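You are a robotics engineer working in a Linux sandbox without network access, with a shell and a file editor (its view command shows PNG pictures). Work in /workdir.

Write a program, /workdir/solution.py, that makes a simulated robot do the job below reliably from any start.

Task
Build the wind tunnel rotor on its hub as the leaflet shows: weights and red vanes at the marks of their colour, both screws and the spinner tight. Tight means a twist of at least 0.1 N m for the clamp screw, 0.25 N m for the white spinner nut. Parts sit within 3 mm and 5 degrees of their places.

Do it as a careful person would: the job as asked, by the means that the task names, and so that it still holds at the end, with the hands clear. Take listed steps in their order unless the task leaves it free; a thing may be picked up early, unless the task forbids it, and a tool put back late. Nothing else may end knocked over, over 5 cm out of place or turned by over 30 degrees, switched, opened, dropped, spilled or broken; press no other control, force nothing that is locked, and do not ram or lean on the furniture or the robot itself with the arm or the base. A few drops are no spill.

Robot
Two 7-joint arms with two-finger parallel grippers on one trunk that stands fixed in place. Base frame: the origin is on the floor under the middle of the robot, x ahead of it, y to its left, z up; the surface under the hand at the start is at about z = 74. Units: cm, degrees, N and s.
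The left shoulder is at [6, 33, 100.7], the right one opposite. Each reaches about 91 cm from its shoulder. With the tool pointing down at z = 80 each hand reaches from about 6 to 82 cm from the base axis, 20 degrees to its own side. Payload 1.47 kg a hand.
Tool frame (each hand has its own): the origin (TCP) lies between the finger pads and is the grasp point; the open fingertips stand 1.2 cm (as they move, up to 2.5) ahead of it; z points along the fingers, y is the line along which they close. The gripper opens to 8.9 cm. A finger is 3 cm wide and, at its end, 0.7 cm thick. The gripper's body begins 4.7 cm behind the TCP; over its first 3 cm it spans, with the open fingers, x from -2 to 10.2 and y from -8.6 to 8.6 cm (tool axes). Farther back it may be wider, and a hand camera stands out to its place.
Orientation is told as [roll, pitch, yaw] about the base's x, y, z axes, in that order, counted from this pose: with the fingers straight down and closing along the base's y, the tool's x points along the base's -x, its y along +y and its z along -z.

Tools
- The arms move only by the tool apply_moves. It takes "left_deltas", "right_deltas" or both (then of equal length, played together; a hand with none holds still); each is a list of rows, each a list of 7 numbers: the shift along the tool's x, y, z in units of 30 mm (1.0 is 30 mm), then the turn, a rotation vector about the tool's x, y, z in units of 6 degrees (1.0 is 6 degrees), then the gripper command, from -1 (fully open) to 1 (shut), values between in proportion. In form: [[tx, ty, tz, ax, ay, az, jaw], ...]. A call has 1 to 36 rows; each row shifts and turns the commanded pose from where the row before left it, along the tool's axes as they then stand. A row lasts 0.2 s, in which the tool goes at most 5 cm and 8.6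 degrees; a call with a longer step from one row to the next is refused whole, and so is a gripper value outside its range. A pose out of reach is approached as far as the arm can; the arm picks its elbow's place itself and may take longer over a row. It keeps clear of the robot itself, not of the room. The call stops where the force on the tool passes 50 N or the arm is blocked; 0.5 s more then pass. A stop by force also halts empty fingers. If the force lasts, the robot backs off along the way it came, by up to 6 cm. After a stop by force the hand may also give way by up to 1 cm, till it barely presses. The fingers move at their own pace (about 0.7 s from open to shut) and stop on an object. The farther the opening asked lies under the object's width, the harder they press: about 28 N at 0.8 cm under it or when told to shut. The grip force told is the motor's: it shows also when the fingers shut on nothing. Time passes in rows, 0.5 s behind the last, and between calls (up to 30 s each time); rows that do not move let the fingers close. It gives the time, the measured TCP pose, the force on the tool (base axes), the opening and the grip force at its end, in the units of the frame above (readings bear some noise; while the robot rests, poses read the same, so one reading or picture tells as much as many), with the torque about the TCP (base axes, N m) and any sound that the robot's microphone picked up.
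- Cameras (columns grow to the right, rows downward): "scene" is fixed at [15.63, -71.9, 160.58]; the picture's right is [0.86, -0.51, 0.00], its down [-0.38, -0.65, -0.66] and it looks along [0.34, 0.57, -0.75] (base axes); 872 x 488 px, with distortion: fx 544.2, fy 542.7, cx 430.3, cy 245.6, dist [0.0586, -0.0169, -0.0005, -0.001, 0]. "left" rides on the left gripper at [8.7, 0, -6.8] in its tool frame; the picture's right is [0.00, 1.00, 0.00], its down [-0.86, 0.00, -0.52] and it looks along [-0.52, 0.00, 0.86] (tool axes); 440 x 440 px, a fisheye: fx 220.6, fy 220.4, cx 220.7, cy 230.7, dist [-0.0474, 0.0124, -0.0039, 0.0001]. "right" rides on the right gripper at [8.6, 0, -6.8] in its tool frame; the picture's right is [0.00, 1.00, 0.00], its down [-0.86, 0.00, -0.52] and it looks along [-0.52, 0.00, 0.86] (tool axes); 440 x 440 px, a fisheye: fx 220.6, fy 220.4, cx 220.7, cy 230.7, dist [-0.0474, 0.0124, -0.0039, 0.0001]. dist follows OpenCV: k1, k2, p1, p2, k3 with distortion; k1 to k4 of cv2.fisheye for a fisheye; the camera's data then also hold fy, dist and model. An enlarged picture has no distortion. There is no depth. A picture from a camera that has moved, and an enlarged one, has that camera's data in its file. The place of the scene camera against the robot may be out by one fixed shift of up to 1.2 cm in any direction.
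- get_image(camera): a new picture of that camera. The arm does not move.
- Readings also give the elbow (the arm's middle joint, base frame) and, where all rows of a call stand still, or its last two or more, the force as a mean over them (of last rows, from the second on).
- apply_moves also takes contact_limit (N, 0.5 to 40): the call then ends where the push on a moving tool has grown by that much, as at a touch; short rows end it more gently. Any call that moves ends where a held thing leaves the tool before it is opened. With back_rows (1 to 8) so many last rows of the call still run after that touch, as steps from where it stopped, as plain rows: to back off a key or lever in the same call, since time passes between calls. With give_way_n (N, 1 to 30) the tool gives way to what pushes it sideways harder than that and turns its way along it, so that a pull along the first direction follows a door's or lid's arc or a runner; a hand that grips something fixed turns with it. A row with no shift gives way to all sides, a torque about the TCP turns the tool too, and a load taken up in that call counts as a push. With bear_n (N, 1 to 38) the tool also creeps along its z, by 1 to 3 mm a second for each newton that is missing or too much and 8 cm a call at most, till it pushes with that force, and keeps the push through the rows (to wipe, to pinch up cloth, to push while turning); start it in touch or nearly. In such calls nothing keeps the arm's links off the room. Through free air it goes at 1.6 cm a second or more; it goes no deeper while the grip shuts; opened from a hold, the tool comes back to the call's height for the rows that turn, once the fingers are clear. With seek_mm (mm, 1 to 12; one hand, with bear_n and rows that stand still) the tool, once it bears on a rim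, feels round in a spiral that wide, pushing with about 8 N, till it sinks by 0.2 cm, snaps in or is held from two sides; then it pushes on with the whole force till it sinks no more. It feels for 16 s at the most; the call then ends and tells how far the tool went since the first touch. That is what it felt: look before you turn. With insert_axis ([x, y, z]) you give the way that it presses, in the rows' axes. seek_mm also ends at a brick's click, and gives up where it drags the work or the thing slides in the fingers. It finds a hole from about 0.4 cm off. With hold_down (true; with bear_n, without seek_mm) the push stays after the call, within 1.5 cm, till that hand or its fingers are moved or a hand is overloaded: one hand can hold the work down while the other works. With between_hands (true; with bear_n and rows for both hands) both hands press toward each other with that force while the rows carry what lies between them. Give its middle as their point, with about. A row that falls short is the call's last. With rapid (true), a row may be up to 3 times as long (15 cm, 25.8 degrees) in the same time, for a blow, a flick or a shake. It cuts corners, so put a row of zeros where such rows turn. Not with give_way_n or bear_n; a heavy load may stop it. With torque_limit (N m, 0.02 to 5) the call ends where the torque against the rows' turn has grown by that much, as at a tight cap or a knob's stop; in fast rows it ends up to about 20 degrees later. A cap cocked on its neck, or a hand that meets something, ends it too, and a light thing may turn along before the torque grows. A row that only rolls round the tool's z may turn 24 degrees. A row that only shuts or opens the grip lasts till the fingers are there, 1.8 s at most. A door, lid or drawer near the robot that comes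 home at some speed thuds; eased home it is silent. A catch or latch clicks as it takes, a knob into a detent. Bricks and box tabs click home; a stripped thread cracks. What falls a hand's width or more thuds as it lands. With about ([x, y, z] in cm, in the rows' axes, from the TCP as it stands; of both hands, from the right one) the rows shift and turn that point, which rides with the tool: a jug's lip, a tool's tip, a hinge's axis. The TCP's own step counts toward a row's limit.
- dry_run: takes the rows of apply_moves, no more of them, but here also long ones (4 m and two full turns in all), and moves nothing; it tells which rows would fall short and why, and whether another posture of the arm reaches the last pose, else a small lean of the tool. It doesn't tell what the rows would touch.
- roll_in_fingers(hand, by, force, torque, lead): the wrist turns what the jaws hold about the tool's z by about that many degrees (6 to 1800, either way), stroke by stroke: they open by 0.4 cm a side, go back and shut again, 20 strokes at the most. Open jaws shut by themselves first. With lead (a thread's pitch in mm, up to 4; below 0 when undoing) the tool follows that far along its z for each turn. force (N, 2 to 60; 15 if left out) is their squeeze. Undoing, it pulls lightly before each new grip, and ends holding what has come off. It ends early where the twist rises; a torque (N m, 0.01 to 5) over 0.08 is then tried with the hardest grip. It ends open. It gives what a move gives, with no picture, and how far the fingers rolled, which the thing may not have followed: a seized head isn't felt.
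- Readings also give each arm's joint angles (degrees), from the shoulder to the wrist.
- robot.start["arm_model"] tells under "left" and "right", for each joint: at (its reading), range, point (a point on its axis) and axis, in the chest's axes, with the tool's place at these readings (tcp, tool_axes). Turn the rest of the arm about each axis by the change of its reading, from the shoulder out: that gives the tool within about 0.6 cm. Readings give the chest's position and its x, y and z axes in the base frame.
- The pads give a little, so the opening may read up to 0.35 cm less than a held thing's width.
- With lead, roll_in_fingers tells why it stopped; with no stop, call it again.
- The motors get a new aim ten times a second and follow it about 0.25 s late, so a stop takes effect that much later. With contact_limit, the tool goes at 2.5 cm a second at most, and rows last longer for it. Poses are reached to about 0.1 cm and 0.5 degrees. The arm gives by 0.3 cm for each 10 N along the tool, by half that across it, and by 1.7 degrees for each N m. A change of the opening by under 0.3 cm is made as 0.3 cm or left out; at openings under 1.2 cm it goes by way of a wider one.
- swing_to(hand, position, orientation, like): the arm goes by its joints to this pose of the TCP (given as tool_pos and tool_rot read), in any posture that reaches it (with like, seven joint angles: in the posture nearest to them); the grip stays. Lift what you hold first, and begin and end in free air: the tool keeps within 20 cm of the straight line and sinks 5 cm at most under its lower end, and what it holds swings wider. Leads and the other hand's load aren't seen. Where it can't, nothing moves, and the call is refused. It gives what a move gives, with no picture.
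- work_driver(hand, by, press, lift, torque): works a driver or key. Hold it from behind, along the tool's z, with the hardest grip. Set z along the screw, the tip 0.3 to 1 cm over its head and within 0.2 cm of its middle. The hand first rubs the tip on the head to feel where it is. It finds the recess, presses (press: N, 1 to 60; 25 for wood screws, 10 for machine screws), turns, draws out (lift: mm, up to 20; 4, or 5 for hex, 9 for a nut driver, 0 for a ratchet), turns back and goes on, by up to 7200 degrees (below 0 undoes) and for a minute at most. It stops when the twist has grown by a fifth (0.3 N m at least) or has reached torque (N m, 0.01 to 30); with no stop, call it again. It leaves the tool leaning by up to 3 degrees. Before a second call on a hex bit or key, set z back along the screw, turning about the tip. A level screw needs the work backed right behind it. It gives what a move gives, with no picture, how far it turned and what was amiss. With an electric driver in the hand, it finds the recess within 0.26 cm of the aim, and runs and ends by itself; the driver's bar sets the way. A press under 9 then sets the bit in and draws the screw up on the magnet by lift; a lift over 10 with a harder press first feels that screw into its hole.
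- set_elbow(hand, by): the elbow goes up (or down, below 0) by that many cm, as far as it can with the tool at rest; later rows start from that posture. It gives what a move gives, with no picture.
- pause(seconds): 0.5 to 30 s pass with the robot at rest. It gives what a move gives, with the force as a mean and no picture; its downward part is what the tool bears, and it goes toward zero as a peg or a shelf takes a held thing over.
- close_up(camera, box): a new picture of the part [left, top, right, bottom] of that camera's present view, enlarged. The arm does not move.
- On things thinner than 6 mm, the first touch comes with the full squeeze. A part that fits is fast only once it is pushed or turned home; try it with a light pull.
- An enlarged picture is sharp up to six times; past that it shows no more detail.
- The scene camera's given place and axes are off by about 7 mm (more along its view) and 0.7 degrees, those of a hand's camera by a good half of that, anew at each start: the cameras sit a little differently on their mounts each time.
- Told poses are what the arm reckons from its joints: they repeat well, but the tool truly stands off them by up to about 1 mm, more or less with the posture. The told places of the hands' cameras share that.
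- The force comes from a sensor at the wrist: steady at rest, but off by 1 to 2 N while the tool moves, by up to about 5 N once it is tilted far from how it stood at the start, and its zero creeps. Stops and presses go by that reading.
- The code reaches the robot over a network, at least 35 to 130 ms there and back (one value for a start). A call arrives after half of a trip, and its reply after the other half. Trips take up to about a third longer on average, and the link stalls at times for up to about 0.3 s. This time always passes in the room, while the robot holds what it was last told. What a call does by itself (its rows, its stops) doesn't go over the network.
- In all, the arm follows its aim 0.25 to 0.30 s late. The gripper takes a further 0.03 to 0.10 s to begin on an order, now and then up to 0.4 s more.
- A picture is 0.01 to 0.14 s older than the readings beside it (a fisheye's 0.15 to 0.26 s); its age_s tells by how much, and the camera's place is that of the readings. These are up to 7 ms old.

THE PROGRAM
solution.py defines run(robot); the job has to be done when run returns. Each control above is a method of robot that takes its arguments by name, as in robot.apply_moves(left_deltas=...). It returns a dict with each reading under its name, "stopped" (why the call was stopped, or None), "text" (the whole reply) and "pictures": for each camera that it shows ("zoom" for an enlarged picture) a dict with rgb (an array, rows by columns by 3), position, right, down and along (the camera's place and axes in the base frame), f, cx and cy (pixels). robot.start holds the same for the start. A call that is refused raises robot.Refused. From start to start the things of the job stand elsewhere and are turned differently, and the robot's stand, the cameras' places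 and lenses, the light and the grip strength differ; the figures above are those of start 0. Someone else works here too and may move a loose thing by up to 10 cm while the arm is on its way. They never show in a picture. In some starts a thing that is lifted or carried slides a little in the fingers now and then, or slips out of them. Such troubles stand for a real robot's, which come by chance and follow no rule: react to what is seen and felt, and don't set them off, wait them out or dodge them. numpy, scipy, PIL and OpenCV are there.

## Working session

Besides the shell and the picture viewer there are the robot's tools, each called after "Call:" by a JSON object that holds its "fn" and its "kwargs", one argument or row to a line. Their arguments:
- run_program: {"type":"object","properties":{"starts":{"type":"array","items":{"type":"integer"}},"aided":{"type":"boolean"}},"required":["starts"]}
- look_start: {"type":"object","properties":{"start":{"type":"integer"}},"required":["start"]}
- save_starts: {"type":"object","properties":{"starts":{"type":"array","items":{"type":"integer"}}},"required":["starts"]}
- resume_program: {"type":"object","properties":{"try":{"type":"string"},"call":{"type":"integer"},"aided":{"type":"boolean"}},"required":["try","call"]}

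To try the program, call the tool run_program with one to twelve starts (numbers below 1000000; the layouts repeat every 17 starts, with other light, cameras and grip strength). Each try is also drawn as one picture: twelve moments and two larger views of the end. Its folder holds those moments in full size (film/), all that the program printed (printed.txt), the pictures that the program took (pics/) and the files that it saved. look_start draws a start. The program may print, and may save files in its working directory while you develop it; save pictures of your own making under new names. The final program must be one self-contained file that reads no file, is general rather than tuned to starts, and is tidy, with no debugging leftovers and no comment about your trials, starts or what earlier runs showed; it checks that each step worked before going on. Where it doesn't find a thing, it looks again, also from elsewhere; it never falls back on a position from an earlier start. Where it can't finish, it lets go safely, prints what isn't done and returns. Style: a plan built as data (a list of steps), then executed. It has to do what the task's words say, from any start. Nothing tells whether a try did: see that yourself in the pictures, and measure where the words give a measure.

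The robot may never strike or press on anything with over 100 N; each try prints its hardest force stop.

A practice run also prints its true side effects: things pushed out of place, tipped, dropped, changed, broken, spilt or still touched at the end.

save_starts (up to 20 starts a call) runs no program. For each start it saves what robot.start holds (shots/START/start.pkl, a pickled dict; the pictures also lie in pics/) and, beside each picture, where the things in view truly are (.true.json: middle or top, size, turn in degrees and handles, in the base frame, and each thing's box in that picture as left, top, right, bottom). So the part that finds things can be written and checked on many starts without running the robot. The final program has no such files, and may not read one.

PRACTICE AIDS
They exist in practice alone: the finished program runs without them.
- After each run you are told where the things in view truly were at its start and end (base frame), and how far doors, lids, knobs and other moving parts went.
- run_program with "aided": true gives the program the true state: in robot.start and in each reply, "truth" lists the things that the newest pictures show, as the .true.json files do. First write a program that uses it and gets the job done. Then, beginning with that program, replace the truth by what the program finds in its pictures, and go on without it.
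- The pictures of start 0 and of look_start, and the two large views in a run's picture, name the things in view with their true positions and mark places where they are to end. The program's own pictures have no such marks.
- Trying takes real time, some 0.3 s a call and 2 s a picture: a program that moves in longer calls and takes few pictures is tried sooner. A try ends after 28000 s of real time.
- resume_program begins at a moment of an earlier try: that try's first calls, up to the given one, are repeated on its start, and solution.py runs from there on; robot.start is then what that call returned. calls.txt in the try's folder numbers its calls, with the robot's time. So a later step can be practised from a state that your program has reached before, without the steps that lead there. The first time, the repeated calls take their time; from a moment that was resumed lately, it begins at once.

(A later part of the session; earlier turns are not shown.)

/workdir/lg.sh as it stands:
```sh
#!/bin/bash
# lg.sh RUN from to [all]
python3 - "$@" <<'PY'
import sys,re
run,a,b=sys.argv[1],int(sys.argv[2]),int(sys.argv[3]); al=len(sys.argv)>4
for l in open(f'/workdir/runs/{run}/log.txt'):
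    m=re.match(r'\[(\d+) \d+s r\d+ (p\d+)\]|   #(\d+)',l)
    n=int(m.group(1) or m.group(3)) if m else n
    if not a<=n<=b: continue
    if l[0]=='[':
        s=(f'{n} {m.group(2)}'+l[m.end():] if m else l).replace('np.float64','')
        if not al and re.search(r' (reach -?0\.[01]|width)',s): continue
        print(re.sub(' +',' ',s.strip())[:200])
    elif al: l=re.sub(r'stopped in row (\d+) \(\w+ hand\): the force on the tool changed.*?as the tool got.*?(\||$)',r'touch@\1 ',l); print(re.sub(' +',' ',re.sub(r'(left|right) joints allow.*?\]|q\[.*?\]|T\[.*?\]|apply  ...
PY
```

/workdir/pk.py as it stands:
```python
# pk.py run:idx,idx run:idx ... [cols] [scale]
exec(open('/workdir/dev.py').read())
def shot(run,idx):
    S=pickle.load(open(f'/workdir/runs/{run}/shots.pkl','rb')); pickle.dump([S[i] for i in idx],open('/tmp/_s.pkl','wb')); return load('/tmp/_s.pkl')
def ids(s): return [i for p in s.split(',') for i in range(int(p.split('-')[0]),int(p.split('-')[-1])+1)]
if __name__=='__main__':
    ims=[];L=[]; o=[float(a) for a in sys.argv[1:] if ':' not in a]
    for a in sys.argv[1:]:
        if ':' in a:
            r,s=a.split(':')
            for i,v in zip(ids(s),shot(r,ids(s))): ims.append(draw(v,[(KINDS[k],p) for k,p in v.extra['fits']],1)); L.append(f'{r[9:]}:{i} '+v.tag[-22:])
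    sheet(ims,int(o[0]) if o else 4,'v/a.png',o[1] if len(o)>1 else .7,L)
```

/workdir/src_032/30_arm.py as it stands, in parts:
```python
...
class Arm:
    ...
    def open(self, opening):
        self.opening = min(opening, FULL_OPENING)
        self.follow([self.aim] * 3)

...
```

View /workdir/runs/032_start47/film.png

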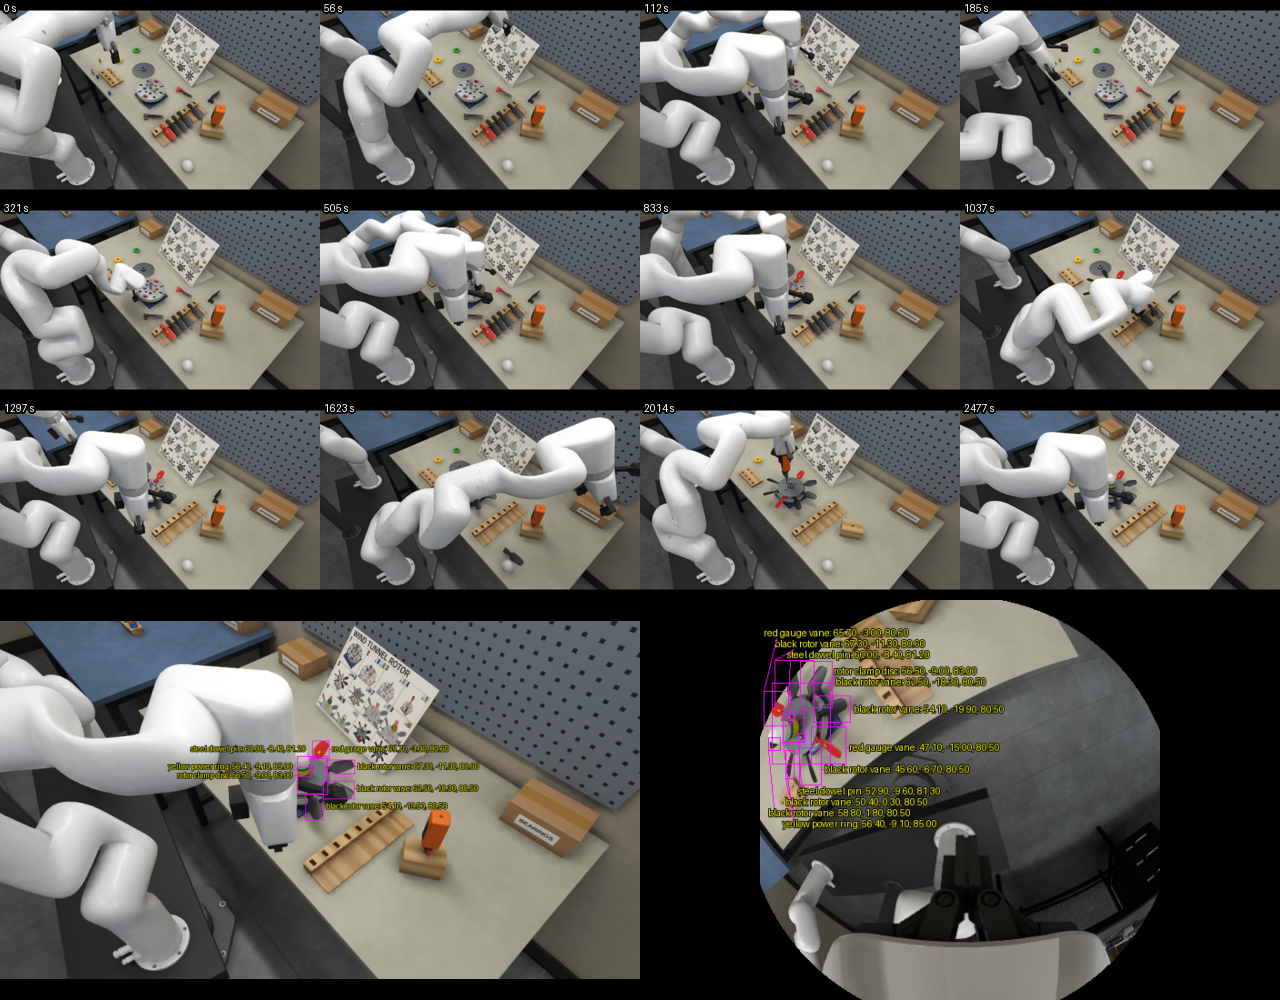

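```bash
cd /workdir && ./lg.sh 032_start47 515 830; echo; ./lg.sh 032_start49 268 296 a
```

```text
517 p106 height black vane -0.09
518 p106 STEP fit black vane 6
527 p109 examined black vane [ 89.72 -30.16 75.19] [-0.06 -0.03 0. ] 75.52 0.75
527 p109 route black vane [ 89.66 -30.18 75.19] [('right', 3.2, 6.4), ('left', 1.8, 0), ('right', 1.8, 2.1)]
529 p110 sight black vane [ 0.02 -0.02] 0.02 0.92
531 p111 sight black vane [-0.05 -0.02] 0.08 0.86
534 p111 STEP fit black vane 6
543 p114 examined black vane [ 89.68 -30.2 75.19] [ 0.48 -0.12 0. ] 75.52 0.77
543 p114 route black vane [ 90.16 -30.32 75.19] [('right', 3.2, (6.8)), ('left', 1.8, 0), ('right', 1.8, (2.8))]
545 p115 sight black vane [-0.15 -0.04] 0.08 0.81
547 p116 sight black vane [0.13 0.06] 0.28 0.82
550 p116 STEP fit black vane 6
559 p119 examined black vane [ 90.01 -30.36 75.19] [ 0.63 -0.05 0. ] 75.52 0.81
559 p119 route black vane [ 90.64 -30.41 75.19] [('right', 3.2, (8.5)), ('left', 1.8, 0), ('right', 1.8, 3.6)]
561 p120 sight black vane [ 0. -0.06] 0.02 0.81
563 p121 sight black vane [0.05 0.08] 0.40 0.84
669 p152 stock stand:0.64 drive:1.00 leafl:0.52 clamp:0.94 rack:0.80 tray:0.69 yello:0.79 green:0.96 black:1.00 spinn:0.86 screw:0.64 screw:0.61
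669 p152 STEP fit black vane 6
678 p155 examined black vane [ 90.64 -30.46 75.19] [ 0.88 -0.4 0. ] 75.52 0.80
678 p155 route black vane [ 91.52 -30.87 75.19] [('right', 0.5, 28.9)]
680 p156 sight black vane [-0.04 -0. ] 0.06 0.92
682 p157 sight black vane [-0.08 -0.02] 0.20 1.00
685 p157 TROUBLE fit black vane 6 the black vane slipped out of the right hand
685 p157 STEP fit black vane 6
694 p160 examined black vane [ 87.21 -25.85 75.31] [ 7.44 -5.28 -1.45] 14.00 0.45
703 p163 examined black vane [ 94.65 -31.12 73.86] [-0.29 0.2 1.7 ] 171.50 0.76
703 p163 route black vane [ 94.36 -30.93 75.56] [('right', 1.8, 3.3), ('left', 1.8, 4.6)]
705 p164 sight black vane [ 0.07 -0. ] 0.07 0.84
705 p164 TROUBLE fit black vane 6 the right forearm has no room on the way to the black vane
705 p164 STEP fit black vane 6
705 p164 route black vane [ 94.43 -30.93 75.56] [('right', 1.8, 4.8), ('left', 1.8, 6.1)]
709 p165 sight black vane [-0.03 0.01] 0.06 0.85
711 p166 sight black vane [-0.09 0.01] 0.18 0.88
718 p168 handover [-0.11 -0.04 0.82] [ 2.42 5.16 -0.17] 0.53
728 p168 STEP fit black vane 6
739 p171 examined black vane [ 61.93 -55.95 77.93] [-2.37 0.26 -2.75] 75.52 0.85
748 p174 examined black vane [ 59.56 -55.69 75.19] [ 0.01 -0.03 0. ] 75.52 0.83
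748 p174 route black vane [ 59.57 -55.72 75.19] [('right', 1.8, 0.8), ('left', 1.8, (6.7))]
751 p175 sight black vane [-0. 0.01] 0.71 0.69
753 p176 sight black vane [-0.01 0.01] 0.81 0.67
756 p176 TROUBLE fit black vane 6 the black vane slipped out of the right hand

 #268 r 1 contact_limit: 1 p[60.64 -7.66 85.24] r[0.6 -0.6 -30.7] F[0.7 0.7 -0.6] w1.19 g28.4 touch@1 touch@1
268 p63 pushed 0.63
 #269 r 3 p[60.68 -7.57 85.13] r[0.7 -0.7 -30.7] F[0.1 0.3 -1.0] w1.75 g0.1 
 #270 r 5 p[60.62 -7.62 92.65] r[0.7 -0.7 -30.7] F[0.1 0.4 -0.7] w1.75 g0.1 
 #271 r 29 p[32.86 -44.9 114.21] r[0.2 -0.2 160.0] F[0.3 0.5 -1.0] w0.0 g22.8 
 #272 swing r 0 p[33.0 -44.96 113.98] r[-0.2 -0.2 159.8] F[0.1 0.2 -0.9] w0.0 g22.8 
 #273 r 33 p[60.57 -7.59 88.29] r[-0.3 -0.2 -15.5] F[-0.1 0.1 -0.6] w0.0 g22.1 
 #274 r 13 contact_limit: 4.0 p[60.56 -7.58 86.68] r[-0.3 -0.2 -15.5] F[0.6 0.4 -0.2] w0.0 g22.8 touch@9 touch@9
274 p63 height dowel pin 0.82
 #275 r 3 p[60.59 -7.56 86.67] r[-0.3 -0.3 -15.5] F[-1.1 -0.5 3.7] w0.0 g21.6 
 #276 r 4 p[60.63 -7.55 86.66] r[0.0 -0.6 -15.5] F[-0.3 -0.3 7.8] w0.0 g22.1 
 #277 r 4 p[60.64 -7.54 86.65] r[0.1 -0.9 -15.5] F[-0.6 -0.9 12.6] w0.0 g22.2 
 #278 r 4 p[60.65 -7.54 86.64] r[0.3 -1.0 -15.5] F[-0.8 -0.4 16.3] w0.0 g21.9 
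 #279 r 4 p[60.67 -7.55 86.61] r[0.5 -1.3 -15.5] F[0.5 -0.6 20.2] w0.0 g21.9 
 #280 r 4 p[60.62 -7.58 86.49] r[0.6 -1.5 -15.5] F[0.0 -1.0 23.5] w0.0 g21.6 
 #281 r 4 p[60.63 -7.57 86.46] r[0.7 -1.7 -15.5] F[-0.3 -0.7 27.0] w0.0 g21.8 
 #282 r 4 p[60.61 -7.58 86.43] r[0.8 -1.9 -15.5] F[-0.3 -1.1 30.7] w0.0 g22.1 
 #283 r 4 p[60.56 -7.59 86.34] r[0.9 -2.0 -15.5] F[-1.9 -1.4 35.5] w0.0 g21.6 
 #284 r 3 p[60.46 -7.59 85.82] r[0.9 -1.7 -15.4] F[0.4 0.6 -0.2] w0.0 g22.6 stopped in row 3 (right hand): the force on the tool passed its limit at 51 N (the readings are from after the stop); the commanded pose is now the measured one | stops so far: 1 the h
 #285 r 1 p[60.48 -7.61 85.82] r[0.9 -1.7 -15.4] F[0.4 0.6 -0.2] w0.0 g22.6 | stops so far: 1 the hardest at 51 N
 #286 r 1 contact_limit: 1 p[60.47 -7.62 85.82] r[0.8 -1.7 -15.4] F[0.1 0.2 -0.1] w0.0 g23.0 touch@1 stops so far: 1 the hardest at 51 N | touch@1
 #287 r 4 contact_limit: 4.0 p[60.49 -7.61 85.82] r[0.8 -1.7 -15.4] F[0.3 0.3 -0.6] w0.0 g22.2 touch@3 stops so far: 1 the hardest at 51 N | touch@3
287 p63 pressed -0.04
 #288 r 6 p[60.19 -7.69 93.29] r[0.9 -1.7 -15.4] F[0.5 0.4 -1.0] w0.0 g22.5 | stops so far: 1 the hardest at 51 N
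288 p63 STEP fit dowel pin 2
288 p63 route dowel pin [40.62 33.24 76.2 ] [('left', 1.2, (1.9))]
 #289 r 27 p[32.94 -44.93 114.05] r[0.1 0.2 160.1] F[0.2 0.4 -0.8] w0.0 g22.6 | stops so far: 1 the hardest at 51 N
 #290 l 15 p[40.63 33.25 87.2] r[-0.1 0.0 -59.3] F[0.2 0.0 0.5] w2.41 g0.0 | stops so far: 1 the hardest at 51 N
291 p64 sight dowel pin [ 0.12 -0.09] 0.34 0.91
 #292 l 17 contact_limit: 4.0 p[40.8 33.19 79.71] r[-0.1 0.0 -59.4] F[-0.2 -0.1 0.3] w2.41 g0.1 | stops so far: 1 the hardest at 51 N
292 p64 reach 0.03 [-0. 0.07 -0.03]
293 p65 sight dowel pin [ 0. -0.05] 0.50 0.95
 #294 l 3 p[40.8 33.2 79.72] r[-0.1 0.0 -59.9] F[-0.2 -0.1 0.4] w1.19 g27.8 | stops so far: 1 the hardest at 51 N
294 p65 width 1.19 1.20
 #295 l 5 contact_limit: 25 p[40.74 33.18 81.19] r[-0.1 0.0 -59.8] F[-0.1 -0.2 0.0] w1.19 g27.5 | stops so far: 1 the hardest at 51 N
 #296 l 36 p[50.72 0.65 88.99] r[1.2 5.8 76.7] F[0.0 -0.1 0.0] w1.19 g28.1 | stops so far: 1 the hardest at 51 N
```

```bash
cd /workdir && cat src/45_grips.py && sed -n 1,60p src/25_models.py && ./lg.sh 032_start47 527 534 a && ./lg.sh 032_start47 678 686 a && ./lg.sh 032_start47 705 730 a && ./lg.sh 032_start47 748 810 a | grep -v "^ #.*w8.8"
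```

```text
# ------------------------------------------------------------------- grips

PAD = 1.55      # half a finger's width
SQUARE = (0, 90, 180, 270)


@dataclass(eq=False)
class Grip:
    tool: np.ndarray    # the tool's pose in the part's frame
    width: float        # what the fingers close on
    play: float         # how much wider they come down
    cost: float         # how much less this grip is liked than the best
    loose: bool = False     # whether the part may turn as the fingers close


def pinch(tips, along, closing, width, play=1.0, cost=0.0, pitches=(0,), senses=(1, -1)):
    """The grips, either way round, with the fingertips at this point.

    A pitched grip has the lower corner of each fingertip at the same depth.
    """
    grips = []
    for sense, pitch in itertools.product(senses, pitches):
        y, z = sense * unit(closing), unit(along)
        corner = PAD * np.sign(pitch)
        tool = (pose(tips, np.column_stack([np.cross(y, z), y, z])) @ shift(x=-corner * (1 - abs(pitch) / 45))
                @ turn(y=pitch) @ shift(corner, 0, -tip_of(width)))
        grips.append(Grip(tool, width, play, cost + abs(pitch) / 10))
    return grips


def from_above(height, width, play, spins=(0,), pitches=(0, -20, 20, -40, 40), aside=0.0):
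    """Grips down to this height, with the part so far from the middle of the pads."""
    return [grip for spin in spins for off in {aside, -aside}
            for grip in pinch(height * EZ + ray(spin + 90, off), -EZ, ray(spin), width, play, 0, pitches, (1,))]


def from_the_side(edge, beyond, width, roll=0):
    """Grips on a lying round part that leave it free above this edge."""
    side = shift(z=edge) @ turn(y=roll)
    return pinch(put(side, (beyond, 0, -PAD)), side[:3, 0], EY, width, 1.0)


def vane_side_grips():
    """Grips on a vane that lies on either side: by its tenon, across its root and by its blade."""
    grips = []
    for side in (1, -1):
        for edge, roll in ((0.4, 55), (0.4, 35), (0.4, 15), (0.4, 0), (0.7, -15), (1.0, -15), (0.95, -30), (1.4, -45)):
            corner = shift(0, 0.25 * side, -edge) @ turn(x=side * roll)
            grips += pinch(put(corner, (0, 0, -PAD)), side * corner[:3, 1], EX, 1.8, 1.0, edge ** 2)
        for roll in (0, -15):
            root = shift(-0.1, 0.15 * side, -0.2) @ turn(x=side * roll)
            grips += pinch(root[:3, 3], side * root[:3, 1], root[:3, 2], 3.2, 1.2, 0.8 - roll / 8, (0, -20, 20, -35, 35))
        for x in (5.5, 7.3, 9.0):
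            cut = shift(x, 0, 0.7) @ turn(x=blade_twist(x))
            grips += pinch(cut[:3, 3], side * cut[:3, 1], cut[:3, 2], 0.5, 1.0, x / 5, (0, -25, 25))
    return grips


def driver_side_grips():
    """Slanted grips on the top of the driver, and grips from the side that leave its top free."""
    low = [grip for a in SQUARE for grip in pinch(ray(a, 1.6) + 13.5 * EZ, ray(a), ray(a + 90), 4.2, 1.8, 1)]
    return low + from_above(17.6, 4.2, 1.8, SQUARE, (-20, 20, -35, 35, -50, 50))


# The grips by which a part is fitted, and others by which it can be lifted or handed over.
UPRIGHT, SLANTED = (0,), (-20, 20, -40, 40)
WEIGHT_GRIPS = (from_above(1.9, 1.4, 1.2, aside=0.4), from_the_side(1.3, 0.5, 1.4))
VANE_GRIPS = (pinch(0.3 * EZ, -EZ, EY, 1.8, 0.9, 0, (0, -20, 20), (-1,))
              + pinch(0.3 * EZ, -EZ, EY, 1.8, 0.9, 0.7, (0, -20, 20), (1,)), vane_side_grips())
GRIPS = {
    BLUE_WEIGHT: WEIGHT_GRIPS,
    BRASS_WEIGHT: WEIGHT_GRIPS,
    DOWEL: (from_above(3.15, 1.2, 1.2), from_the_side(2.5, 0.42, 1.2)),
    RED_VANE: VANE_GRIPS,
    BLACK_VANE: VANE_GRIPS,
    CLAMP: (from_above(0.65, 3.8, 1.2, range(0, 180, 30)), []),
    CLAMP_SCREW: (from_above(SHANK - 0.1, 1.08, 1.0, aside=0.35),
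                  from_the_side(SHANK - 0.3, 0.42, 0.58, 15) + from_the_side(SHANK + 1.4, 0.65, 1.08, 15)),
    YELLOW: (from_above(0.35, 5.35, 1.4), []),
    GREEN: (from_above(0.3, 5.35, 1.4), []),
    NUT: (from_above(0.3, 5.35, 1.4, pitches=UPRIGHT),
          from_above(0.3, 5.35, 1.4, pitches=SLANTED) + from_the_side(2.2, 0.8, 5.35) + from_the_side(2.2, 0.8, 5.35, -16)),
    DRIVER: (from_above(16.4, 4.2, 1.8, SQUARE, UPRIGHT), driver_side_grips()),
}


def loosely(frame, depth, width, play, spins=(0,)):
    """Loose grips at all slants. They come along the frame's x to this depth, and close along its y or spun from it."""
    return [replace(grip, loose=True) for spin in spins for grip in pinch(
        put(frame, depth * EX), frame[:3, 0], (frame @ turn(x=spin))[:3, 1], width, play, 1.5, (0, *STEEP, 25, -25))]


def vane_spare_grips():
    """Grips that meet a vane's faces askew: on its block from either end, across its root and on its blade."""
    grips = []
    for roll in (0, -20, 20):
        grips += loosely(shift(z=0.7) @ turn(x=roll) @ turn(y=90), 0.5, 1.8, 1.0 + abs(roll) / 30)
        grips += loosely(shift(z=0.4) @ turn(x=roll) @ turn(y=-90), 0.5, 1.8, 1.0 + abs(roll) / 30)
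    for side in (1, -1):
        lying = turn(z=90 * side) @ turn(x=90)
        grips += loosely(shift(-0.1, 0, -0.2) @ turn(x=-15 * side) @ lying, 0.5, 3.2, 1.2)
        for x, roll in itertools.product((4.6, 7.6), (-45, -22, 22, 45)):
            frame = shift(x, 0, 0.7) @ turn(x=blade_twist(x)) @ shift(y=-0.8 * side) @ turn(x=roll) @ lying
            grips += loosely(frame, 0.8, 0.5, 1.0 + abs(roll) / 30)
    return grips


# Further grips, good enough to move a part out of a tight spot.
STEEP = (-50, 50, -64, 64)
SPARE_GRIPS = {
    **{kind: from_above(0.9, width, 1.2, pitches=STEEP) + loosely(shift(z=length / 2), 0.45, width, 1.0)
       + loosely(shift(z=length / 2), 0.45, length, 1.0, (90,))
       for kind, width, length in ((BLUE_WEIGHT, 1.4, 2.8), (BRASS_WEIGHT, 1.4, 2.8), (DOWEL, 1.2, 4.4))},
    **dict.fromkeys(VANES, vane_spare_grips()),
    **dict.fromkeys((YELLOW, GREEN, NUT), from_above(0.15, 5.35, 1.0, pitches=(0, -30, 30, *STEEP))),
    CLAMP: from_above(0.5, 3.8, 1.2, range(0, 180, 30), STEEP),
    CLAMP_SCREW: loosely(shift(z=1.0) @ turn(y=15), 0.5, 1.3, 1.2, range(0, 180, 30)),
    DRIVER: [],
}


# ------------------------------------------------------------------ models

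BENCH = 74.0
FULL_OPENING = 8.87


def tip_of(opening):
    """How far the fingertips stand ahead of the TCP."""
    return math.sqrt(5.47 ** 2 - (opening / 2 - 0.85) ** 2) - 2.93


def finger_pieces(opening):
    """Both fingers with their links, in the tool's frame."""
    t, y = tip_of(opening), opening / 2
    one = [box(-1.55, 1.55, y, y + 0.7, t - 4.0, t),
           box(-0.8, 0.8, y, y + 1.35, t - 4.6, t - 0.9),
           np.vstack([box(-1.45, 1.45, y + 0.3, y + 1.7, t - 4.1, t - 4.1),
                      box(-1.45, 1.45, 0.75 * y + 0.3, y + 2.0, -4.7, -4.7),
                      box(-0.8, 0.8, y + 2, 5.35 + 0.74 * y, -4.7 - 0.55 * y, -3.5 - 0.7 * y)])]
    return one + [piece * (1, -1, 1) for piece in one]


PALM = box(-2.3, 2.4, -5.1, 5.1, -8, -4.7)
HAND_BODY = [np.vstack([box(-2.3, 2.3, -5.1, 5.1, -4.7, -4.7), box(-3.8, 3.8, -4.8, 4.8, -15, -15)]),
             box(-5.8, -3.0, -2.2, 2.2, -12, -8),
             np.vstack([box(7.3, 11, -1.3, 1.3, -9.9, -6.4), box(3, 4, -0.6, 0.6, -13, -11.5)]),
             lathe((4.6, -15), (5.0, -29), sides=8)]
FOREARM_SHAPE = [np.vstack([put(turn(x=90), lathe((4.5, -8.2), (4.5, 8.2), sides=12)), lathe((5.3, 17), sides=12)]),
                 lathe((5.3, 17), (8, 38), sides=12)]

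HUB_HEIGHT = 6.6
BOLT_CIRCLE, SOCKET_CIRCLE, SWEEP = 3.6, 6.8, 16.6
SHAFT_TOP, POST_HEIGHT = 7.9, 1.4
SHAFT = [lathe((0.77, 0), (0.77, 6.35), (0.5, 6.55)), lathe((0.5, 6.5), (0.5, SHAFT_TOP))]
POST = lathe((0.62, 0), (0.62, POST_HEIGHT), sides=12)
HUB_BODY = lathe((8.4, -2.4), (8.4, 0), sides=48)
HUB_RINGS = [ray(22.5 + 90 * k, BOLT_CIRCLE) for k in range(4)]
PIN_HOLES = [ray(angle, BOLT_CIRCLE) for angle in (-22.5, 157.5)]
POSTS = [ray(angle, BOLT_CIRCLE) for angle in (67.5, 247.5)]
SOCKETS = [turn(z=45 * k) @ shift(x=SOCKET_CIRCLE) for k in range(8)]
RED_MARKS = [box(s * 5.51, s * 8.1, u * 0.757, u * 1.542, 0, 0) for s in (1, -1) for u in (1, -1)]
HUB_MARKS = [([lathe((1.234, 0)) + p for p in HUB_RINGS], "vivid"), (RED_MARKS, "red")]

BLADE_AXIS = shift(z=0.7)


def blade_pieces():
    stations = ((1.2, 0.5, 0.45), (1.78, 0.62, 0.42), (2.47, 0.9, 0.33), (3.8, 1.91, 0.3),
                (4.84, 1.92, 0.3), (8.36, 1.64, 0.17), (9.29, 1.39, 0.13), (9.81, 0.92, 0.08))
    a = np.radians(np.arange(0, 360, 22.5))
    cuts = [put(shift(x, 0, 0.7) @ turn(x=blade_twist(x)), np.c_[0 * a, c * np.cos(a), t * np.sin(a)])
            for x, c, t in stations]
    return [np.vstack(cuts[:2]), np.vstack(cuts[1:3]), np.vstack(cuts[2:])]


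def blade_twist(x):
    return 38.3 - 2.76 * (x - 1.3)

527 p109 examined black vane [ 89.72 -30.16 75.19] [-0.06 -0.03 0. ] 75.52 0.75
527 p109 route black vane [ 89.66 -30.18 75.19] [('right', 3.2, 6.4), ('left', 1.8, 0), ('right', 1.8, 2.1)]
 #528 r 8 p[82.24 -32.31 84.49] r[0.7 23.3 -164.2] F[-0.5 -0.4 0.5] w4.45 g0.0 
529 p110 sight black vane [ 0.02 -0.02] 0.02 0.92
 #530 r 17 contact_limit: 4.0 p[85.04 -31.54 77.62] r[0.7 23.2 -164.1] F[-0.6 -0.5 0.7] w4.45 g0.1 
530 p110 reach 0.02 [-0.02 -0.03 -0.02]
531 p111 sight black vane [-0.05 -0.02] 0.08 0.86
 #532 r 3 p[85.13 -31.54 78.0] r[0.6 23.4 -164.2] F[-1.1 -0.7 5.1] w1.56 g28.3 
532 p111 width 1.56 3.20
532 p111 TROUBLE fit black vane 6 the fingers closed to 1.6 cm, which is not the black vane's width
 #533 r 3 p[85.13 -31.54 78.0] r[0.6 23.4 -164.3] F[-0.7 -0.4 0.7] w2.21 g0.0 
 #534 r 6 p[82.12 -32.31 84.51] r[0.6 23.4 -164.3] F[-0.5 -0.3 0.4] w2.21 g0.1 
534 p111 STEP fit black vane 6
678 p155 examined black vane [ 90.64 -30.46 75.19] [ 0.88 -0.4 0. ] 75.52 0.80
678 p155 route black vane [ 91.52 -30.87 75.19] [('right', 0.5, 28.9)]
 #679 r 22 p[86.87 -32.18 80.72] r[23.2 65.3 -131.6] F[-0.4 0.8 1.8] w2.96 g0.1 
680 p156 sight black vane [-0.04 -0. ] 0.06 0.92
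 #681 r 17 contact_limit: 4.0 p[93.28 -29.37 77.81] r[23.2 65.2 -131.5] F[-0.4 0.6 1.7] w2.96 g0.0 
681 p156 reach -0.05 [0. 0.05 0.05]
682 p157 sight black vane [-0.08 -0.02] 0.20 1.00
 #683 r 3 p[93.31 -29.41 78.0] r[24.7 65.5 -130.3] F[0.3 1.0 4.6] w0.44 g25.1 
683 p157 width 0.44 0.50
 #684 r 5 contact_limit: 25 p[93.29 -29.28 79.24] r[23.6 65.4 -131.3] F[-0.6 0.7 1.5] w0.44 g25.7 
 #685 r 36 p[88.94 -24.05 86.18] r[18.3 62.2 -128.8] F[0.1 0.1 1.2] w0.0 g22.9 stopped in row 9 (right hand): the held thing left the tool; the commanded pose is now the measured one | stopped in row 9 (right hand): the held thing left the tool; the commanded 
685 p157 TROUBLE fit black vane 6 the black vane slipped out of the right hand
685 p157 STEP fit black vane 6
 #686 r 16 p[82.41 -32.39 88.86] r[-29.0 7.3 153.2] F[-0.3 -0.1 0.6] w8.87 g0.0 
705 p164 sight black vane [ 0.07 -0. ] 0.07 0.84
705 p164 TROUBLE fit black vane 6 the right forearm has no room on the way to the black vane
705 p164 STEP fit black vane 6
705 p164 route black vane [ 94.43 -30.93 75.56] [('right', 1.8, 4.8), ('left', 1.8, 6.1)]
 #706 r 25 p[33.08 -45.04 114.05] r[-0.1 0.1 160.0] F[-0.3 -0.1 -0.1] w2.86 g0.1 
 #707 swing r 0 p[33.01 -44.99 113.98] r[0.2 -0.1 159.9] F[-0.4 -0.4 0.3] w2.86 g0.0 
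 #708 r 25 p[85.32 -29.63 82.01] r[-0.4 63.7 144.6] F[-0.3 0.7 1.8] w2.86 g0.1 
709 p165 sight black vane [-0.03 0.01] 0.06 0.85
 #710 r 18 contact_limit: 4.0 p[90.81 -33.68 78.47] r[-0.4 63.1 144.6] F[-0.1 0.8 1.9] w2.86 g0.0 
710 p165 reach -0.03 [0.02 0.01 0.03]
711 p166 sight black vane [-0.09 0.01] 0.18 0.88
 #712 r 3 p[90.82 -33.63 78.48] r[-0.5 63.2 144.6] F[-0.2 0.8 1.6] w1.8 g27.7 
712 p166 width 1.80 1.80
 #713 r 5 contact_limit: 25 p[90.8 -33.6 79.96] r[-0.4 63.1 144.6] F[-0.2 0.8 1.4] w1.8 g27.9 
 #714 r 36 p[46.93 -4.49 90.17] r[23.0 -46.6 66.3] F[0.0 -0.1 -0.4] w1.8 g28.1 
 #715 r 5 p[42.98 -1.89 89.1] r[37.1 -53.3 46.9] F[0.0 0.1 -0.1] w1.8 g27.6 
 #716 l 17 p[44.64 10.76 94.25] r[60.7 -11.9 -173.6] F[1.1 -0.1 0.4] w2.69 g0.0 
718 p168 handover [-0.11 -0.04 0.82] [ 2.42 5.16 -0.17] 0.53
 #719 l 16 contact_limit: 4.0 p[45.13 4.77 91.08] r[59.6 -13.3 -178.6] F[1.1 -0.1 0.7] w2.65 g0.1 
719 p168 reach -0.03 [0.01 0.03 0.03]
 #720 l 3 p[45.26 4.75 91.29] r[59.9 -13.2 -178.5] F[1.8 -0.9 4.6] w0.0 g22.8 
720 p168 width 0.00 1.80
720 p168 TROUBLE fit black vane 6 the fingers closed to 0.0 cm, which is not the black vane's width
 #721 l 5 p[45.87 11.34 94.86] r[59.6 -13.2 -178.5] F[1.0 0.1 0.3] w0.0 g23.0 
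 #722 r 5 contact_limit: 25 p[42.94 -1.89 90.58] r[37.0 -53.3 47.0] F[0.0 0.0 -0.6] w1.8 g28.3 
 #723 l 17 p[33.03 44.85 114.09] r[-0.1 -0.2 -159.8] F[1.0 -0.2 0.6] w0.0 g23.2 
 #724 r 36 p[55.74 -52.88 86.58] r[46.5 -51.8 33.4] F[-0.1 0.3 0.1] w1.8 g27.5 
 #725 r 7 p[57.25 -58.73 81.63] r[36.6 -53.4 47.4] F[0.1 -0.4 -0.3] w1.8 g27.8 
 #726 r 16 contact_limit: 4.0 p[57.14 -58.74 78.97] r[36.7 -53.4 47.4] F[0.0 -0.1 -0.1] w1.8 g28.1 touch@10 touch@10
 #727 r 3 p[57.15 -58.73 78.97] r[36.7 -53.4 47.3] F[0.0 -0.1 0.4] w2.41 g0.1 
 #728 r 6 p[57.15 -59.89 79.6] r[36.6 -53.4 47.4] F[0.0 0.2 0.6] w2.41 g0.1 right hand out of reach approached as far as the arm can: row 2 (row 2: the arm is stretched; short by 1.2 cm and 0.0 degrees) | 
728 p168 STEP fit black vane 6
 #729 r 14 p[60.03 -59.85 91.78] r[0.2 -0.1 67.8] F[-0.1 -0.1 0.1] w8.87 g0.0 
 #730 r 1 p[60.03 -59.86 91.77] r[0.3 -0.1 67.8] F[-0.2 -0.2 0.1] w8.87 g0.1 
748 p174 examined black vane [ 59.56 -55.69 75.19] [ 0.01 -0.03 0. ] 75.52 0.83
748 p174 route black vane [ 59.57 -55.72 75.19] [('right', 1.8, 0.8), ('left', 1.8, (6.7))]
 #749 r 36 p[55.05 -53.18 96.08] r[-3.0 0.5 37.8] F[-0.1 -0.5 0.4] w2.75 g0.2 
 #750 r 6 p[54.98 -53.22 84.62] r[-3.0 0.6 38.0] F[-0.3 -0.3 0.6] w2.75 g0.0 
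751 p175 sight black vane [-0. 0.01] 0.71 0.69
 #752 r 17 contact_limit: 4.0 p[55.31 -53.59 77.12] r[-3.0 0.6 37.5] F[-0.3 -0.4 0.6] w2.75 g0.0 
752 p175 reach 0.01 [-0.05 -0.15 -0.01]
753 p176 sight black vane [-0.01 0.01] 0.81 0.67
 #754 r 3 p[55.3 -53.59 77.12] r[-3.0 0.6 37.5] F[-0.3 -0.5 0.7] w1.8 g27.3 
754 p176 width 1.80 1.80
 #755 r 5 contact_limit: 25 p[55.25 -53.58 78.65] r[-3.0 0.6 37.5] F[-0.2 -0.5 -0.2] w1.8 g27.5 
 #756 r 36 p[52.94 -43.91 83.05] r[-3.2 -8.0 40.1] F[-0.4 -0.5 0.3] w0.0 g22.7 stopped in row 11 (right hand): the held thing left the tool; the commanded pose is now the measured one | stopped in row 11 (right hand): the held thing left the tool; the commande
756 p176 TROUBLE fit black vane 6 the black vane slipped out of the right hand
```

```bash
cd /workdir && python3 pk.py 032_start47:106-110,155,156,164-167,174,175 4 0.5
```

```text
(no output)
```

View /workdir/v/a.png

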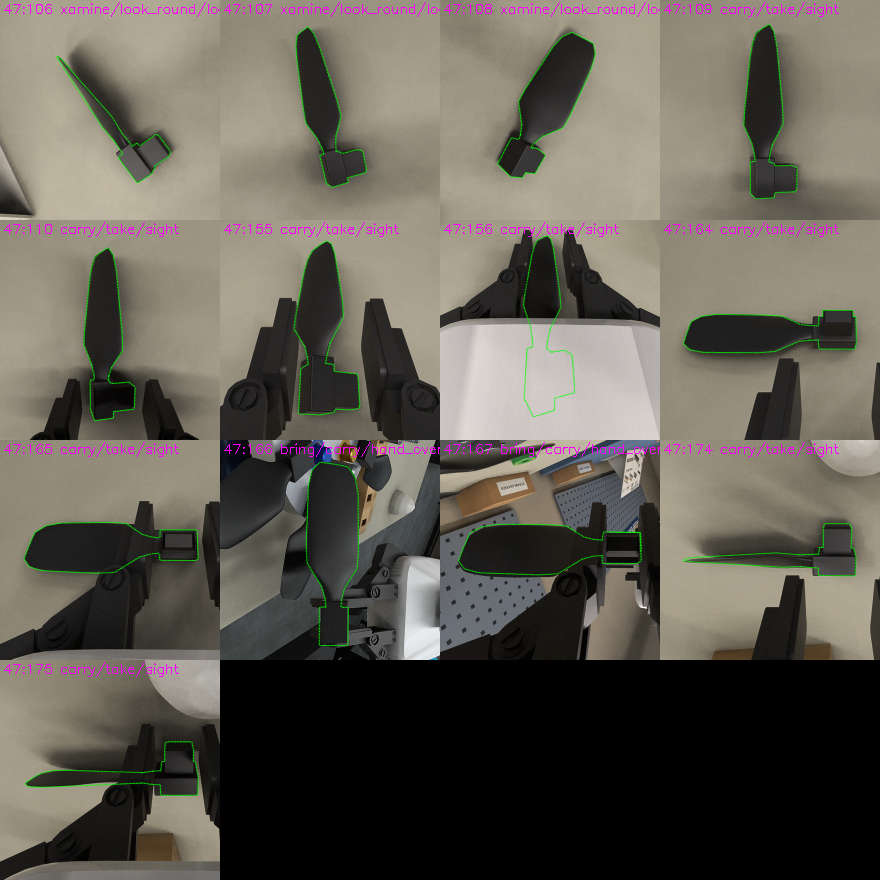

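```bash
cd /workdir && cat > t44.py <<'E'
import re,glob,sys,collections
S=collections.defaultdict(lambda:[0,0,0,[]])
for f in sorted(sum((glob.glob(f'runs/{r}_*/log.txt') for r in sys.argv[1:]),[])):
    kind=None; cur=None; ho=False; last=''
    for l in open(f):
        if l.startswith('   #'): last=l; continue
        m=re.match(r'\[(\d+) .*?\] (.*)',l)
        if not m: continue
        n,t=m.groups()
        if t.startswith('route'): kind=re.match(r'route (.*?) \[',t).group(1).split()[-1]; ho=False
        if t.startswith('handover'): ho=True
        if t.startswith('width'):
            a,b=t.split()[1:]; r=[float(x) for x in re.search(r' r\[(.*?)\]',last).group(1).split(',')]
            import math; tilt=math.degrees(math.acos(math.cos(math.radians(r[0]))*math.cos(math.radians(r[1]))))
            cur=(kind,b,'HO' if ho else ''); S[cur][0]+=1; tag=f.split('/')[1].replace('_start',':')+'@'+n+f'({tilt:.0f})'
            if b in('3.20','0.50'): S[cur][3].append('u'+tag)
        if 'fingers closed' in t: S[cur][1]+=1; S[cur][3].append('c'+tag+'='+a)
        if 'slipped' in t: S[cur][2]+=1; S[cur][3].append('s'+tag)
for k in sorted(S): print(k,S[k][:3],' '.join(S[k][3]))
E
python3 t44.py 021 024 025 026 032; sed -n 60,94p src/25_models.py
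```

```text
('disc', '3.80', '') [78, 0, 3] s021:12@609(0) s025:24@386(1) s026:41@598(0)
('driver', '4.20', '') [45, 0, 0] 
('driver', '4.20', 'HO') [18, 0, 0] 
('pin', '1.20', '') [110, 2, 4] s021:1@267(0) c021:1@452(0)=0.00 s024:6@358(0) s024:6@377(0) s032:51@251(0) c032:54@295(0)=0.00
('pin', '1.20', 'HO') [2, 0, 0] 
('ring', '5.35', '') [108, 0, 3] s021:10@596(0) s021:10@628(0) s032:47@999(0)
('screw', '0.58', '') [41, 5, 0] c021:8@491(0)=0.00 c021:8@509(0)=0.00 c021:8@525(0)=0.00 c021:8@541(0)=0.00 c025:19@682(15)=0.00
('screw', '1.08', '') [77, 3, 0] c025:19@593(0)=0.00 c025:19@632(0)=0.00 c025:29@776(10)=0.00
('screw', '1.08', 'HO') [23, 2, 0] c024:3@553(48)=0.00 c026:41@657(47)=0.00
('screw', '1.30', '') [2, 1, 1] c025:29@1042(3)=0.00 s032:54@673(5)
('spinner', '5.35', '') [48, 0, 2] s024:11@747(0) s026:33@869(0)
('vane', '0.50', '') [21, 0, 1] u021:0@378(42) u021:12@492(41) u024:13@302(41) u024:6@644(36) u024:7@594(42) u025:17@314(45) u025:17@407(42) u025:22@400(27) u025:24@570(45) u025:30@324(41) u025:30@412(32) u025:31@798(27) u026:33@372(14) u026:34@323(45) u026:34@413(42) u026:41@561(45) u032:47@345(41) u032:47@421(32) u032:47@683(68) s032:47@683(68) u032:51@378(45) u032:51@474(42)
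('vane', '0.50', 'HO') [24, 0, 0] u021:12@359(66) u021:12@561(80) u021:8@386(68) u024:14@484(77) u024:15@469(56) u024:16@364(52) u024:8@300(68) u024:8@518(66) u025:18@554(60) u025:23@540(75) u025:25@312(68) u025:29@392(60) u025:29@529(67) u025:31@557(77) u026:32@461(62) u026:35@401(60) u026:40@502(76) u026:42@289(68) u032:46@367(61) u032:46@502(66) u032:48@462(78) u032:49@453(61) u032:50@410(57) u032:52@403(60)
('vane', '1.80', '') [398, 6, 10] s021:12@457(0) s021:12@537(3) s024:15@446(16) s025:18@444(3) s025:18@689(3) s025:22@345(3) s025:22@441(8) c025:31@720(8)=0.00 c025:31@735(8)=0.00 c025:31@750(17)=0.00 c025:31@767(7)=0.00 c025:31@783(17)=0.00 s026:33@558(0) c026:39@507(39)=0.00 s032:47@754(3) s032:55@422(3)
('vane', '1.80', 'HO') [142, 1, 0] c032:47@720(61)=0.00
('vane', '3.20', '') [14, 3, 0] u021:12@553(15) u024:13@500(27) u024:14@477(15) u025:22@616(3) u025:23@532(15) u025:25@504(15) u025:30@525(23) u025:31@550(15) u026:40@494(15) u026:42@496(14) u032:47@532(23) c032:47@532(23)=1.56 u032:47@548(23) c032:47@548(23)=1.60 u032:47@564(23) c032:47@564(23)=1.43 u032:48@455(15)
('weight', '1.40', '') [218, 0, 8] s024:11@199(0) s024:2@163(20) s024:6@192(0) s024:7@197(0) s026:33@200(0) s032:47@159(0) s032:51@215(0) s032:55@212(0)
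('weight', '1.40', 'HO') [8, 0, 0] 


# A vane's origin is under the middle of its root block; x runs to the tip.
BLOCK = soft_box(-1.2, 1.2, -0.9, 0.9, 0, 1.38, 0.07)
TENON = np.vstack([box(-0.9, 0.9, -0.5, 0.5, -1.66, 0), box(-0.75, 0.75, -0.35, 0.35, -1.81, 0)])
BLADE = blade_pieces()
VANE = [BLOCK, TENON, *BLADE]

# Round parts have their origin in the middle of their foot.
WEIGHT = [lathe((0.6, 0), (0.7, 0.1), (0.7, 2.7), (0.6, 2.8))]
PIN = [lathe((0.45, 0), (0.6, 0.18), (0.6, 4.22), (0.45, 4.4))]
SHANK, HEAD = 1.0, 0.55
SCREW = [lathe((0.22, 0), (0.29, 0.08), (0.29, SHANK)),
         lathe((0.5, SHANK), (0.54, SHANK + 0.05), (0.54, SHANK + HEAD - 0.15), (0.42, SHANK + HEAD))]
DISC_THICKNESS = 0.32
DISC = [lathe((7.8, 0), (7.8, DISC_THICKNESS), sides=64), lathe((1.9, DISC_THICKNESS), (1.9, 2.0), (1.8, 2.1))]
YELLOW_RING = [lathe((2.6, 0), (2.7, 0.1), (2.7, 1.7), (2.6, 1.8))]
GREEN_RING = [lathe((2.6, 0), (2.7, 0.1), (2.7, 1.2), (2.6, 1.3))]
SPINNER = [lathe((2.7, 0), (2.7, 1.6)),
           lathe((2.6, 1.6), (2.3, 3.0), (1.8, 4.1), (1.0, 5.1), (0.15, 5.6))]

TRAY_HEIGHT = 1.5
TRAY = [soft_box(-8.4, 8.4, -4.2, 4.2, 0, TRAY_HEIGHT, 0.05)]
RACK_HEIGHT = 2.6
RACK = [soft_box(-1.7, 1.7, -16.8, 16.8, 0, RACK_HEIGHT, 0.05), box(1.7, 8.0, -16.8, 16.8, 0, 0.4)]
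RACK_SLOTS = [shift(0, 4.2 * (k - 3.5), RACK_HEIGHT) for k in range(8)]
STAND_HEIGHT = 7.0
STAND = [box(-3.4, 3.4, -5.2, 5.2, 0, STAND_HEIGHT)]

# The driver's origin is the tip of its bit.
DRIVER_BODY = soft_box(-2.1, 2.1, -2.1, 2.1, 11.5, 22.1, 0.6)
BIT_TIP = lathe((0.04, 0), (0.28, 0.75), (0.28, 2.0))
DRIVER_SHAPE = [DRIVER_BODY, BIT_TIP, lathe((0.32, 2.0), (0.32, 8.6), sides=12),
                lathe((0.55, 8.6), (1.45, 9.5), (1.45, 11.4), sides=12), box(-3.15, 3.15, -0.4, 0.4, 10.0, 10.8)]
IN_STAND = shift(z=0.5)
```

```bash
cd /workdir && cat > t45.py <<'E'
import re,glob,sys,collections
import numpy as np
S=collections.defaultdict(list)
for f in sorted(sum((glob.glob(f'runs/{r}_*/log.txt') for r in sys.argv[1:]),[])):
    for l in open(f):
        m=re.match(r'\[(\d+) .*?\] (height|pressed) (.*?) ?(-?[\d.]+)$',l.strip())
        if not m: continue
        if m.group(2)=='height': k=m.group(3).split()[-1]; S[k].append([f.split('/')[1].replace('_start',':'),float(m.group(4))])
        else: S[k][-1].append(float(m.group(4)))
for k,v in S.items():
    last=np.array([x[-1] for x in v]); print(k,len(v),np.percentile(last,[0,5,50,95,100]).round(2),'pressed',sum(len(x)>2 for x in v),[x for x in v if x[-1]>0.03 or len(x)>3])
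E
python3 t45.py 025 026 032
```

```text
weight 144 [-0.25 -0.14 -0.08 -0.    0.02] pressed 0 []
pin 72 [-0.18 -0.12 -0.05  0.03  0.07] pressed 42 [['032:49', 0.05], ['032:50', 0.04], ['032:52', 0.07], ['032:53', 0.05]]
vane 288 [-0.2  -0.13 -0.06  0.02  1.72] pressed 1 [['025:19', 0.05], ['025:29', 0.04], ['025:31', 1.72, 1.73, 1.72], ['026:36', 0.04]]
disc 35 [-0.2  -0.14 -0.05  0.04  0.06] pressed 0 [['025:19', 0.06], ['025:22', 0.04], ['025:29', 0.05]]
ring 68 [-0.24 -0.14 -0.08 -0.    0.05] pressed 0 [['025:19', 0.05], ['025:19', 0.04]]
spinner 43 [-0.75 -0.74 -0.14 -0.06 -0.04] pressed 0 []
```

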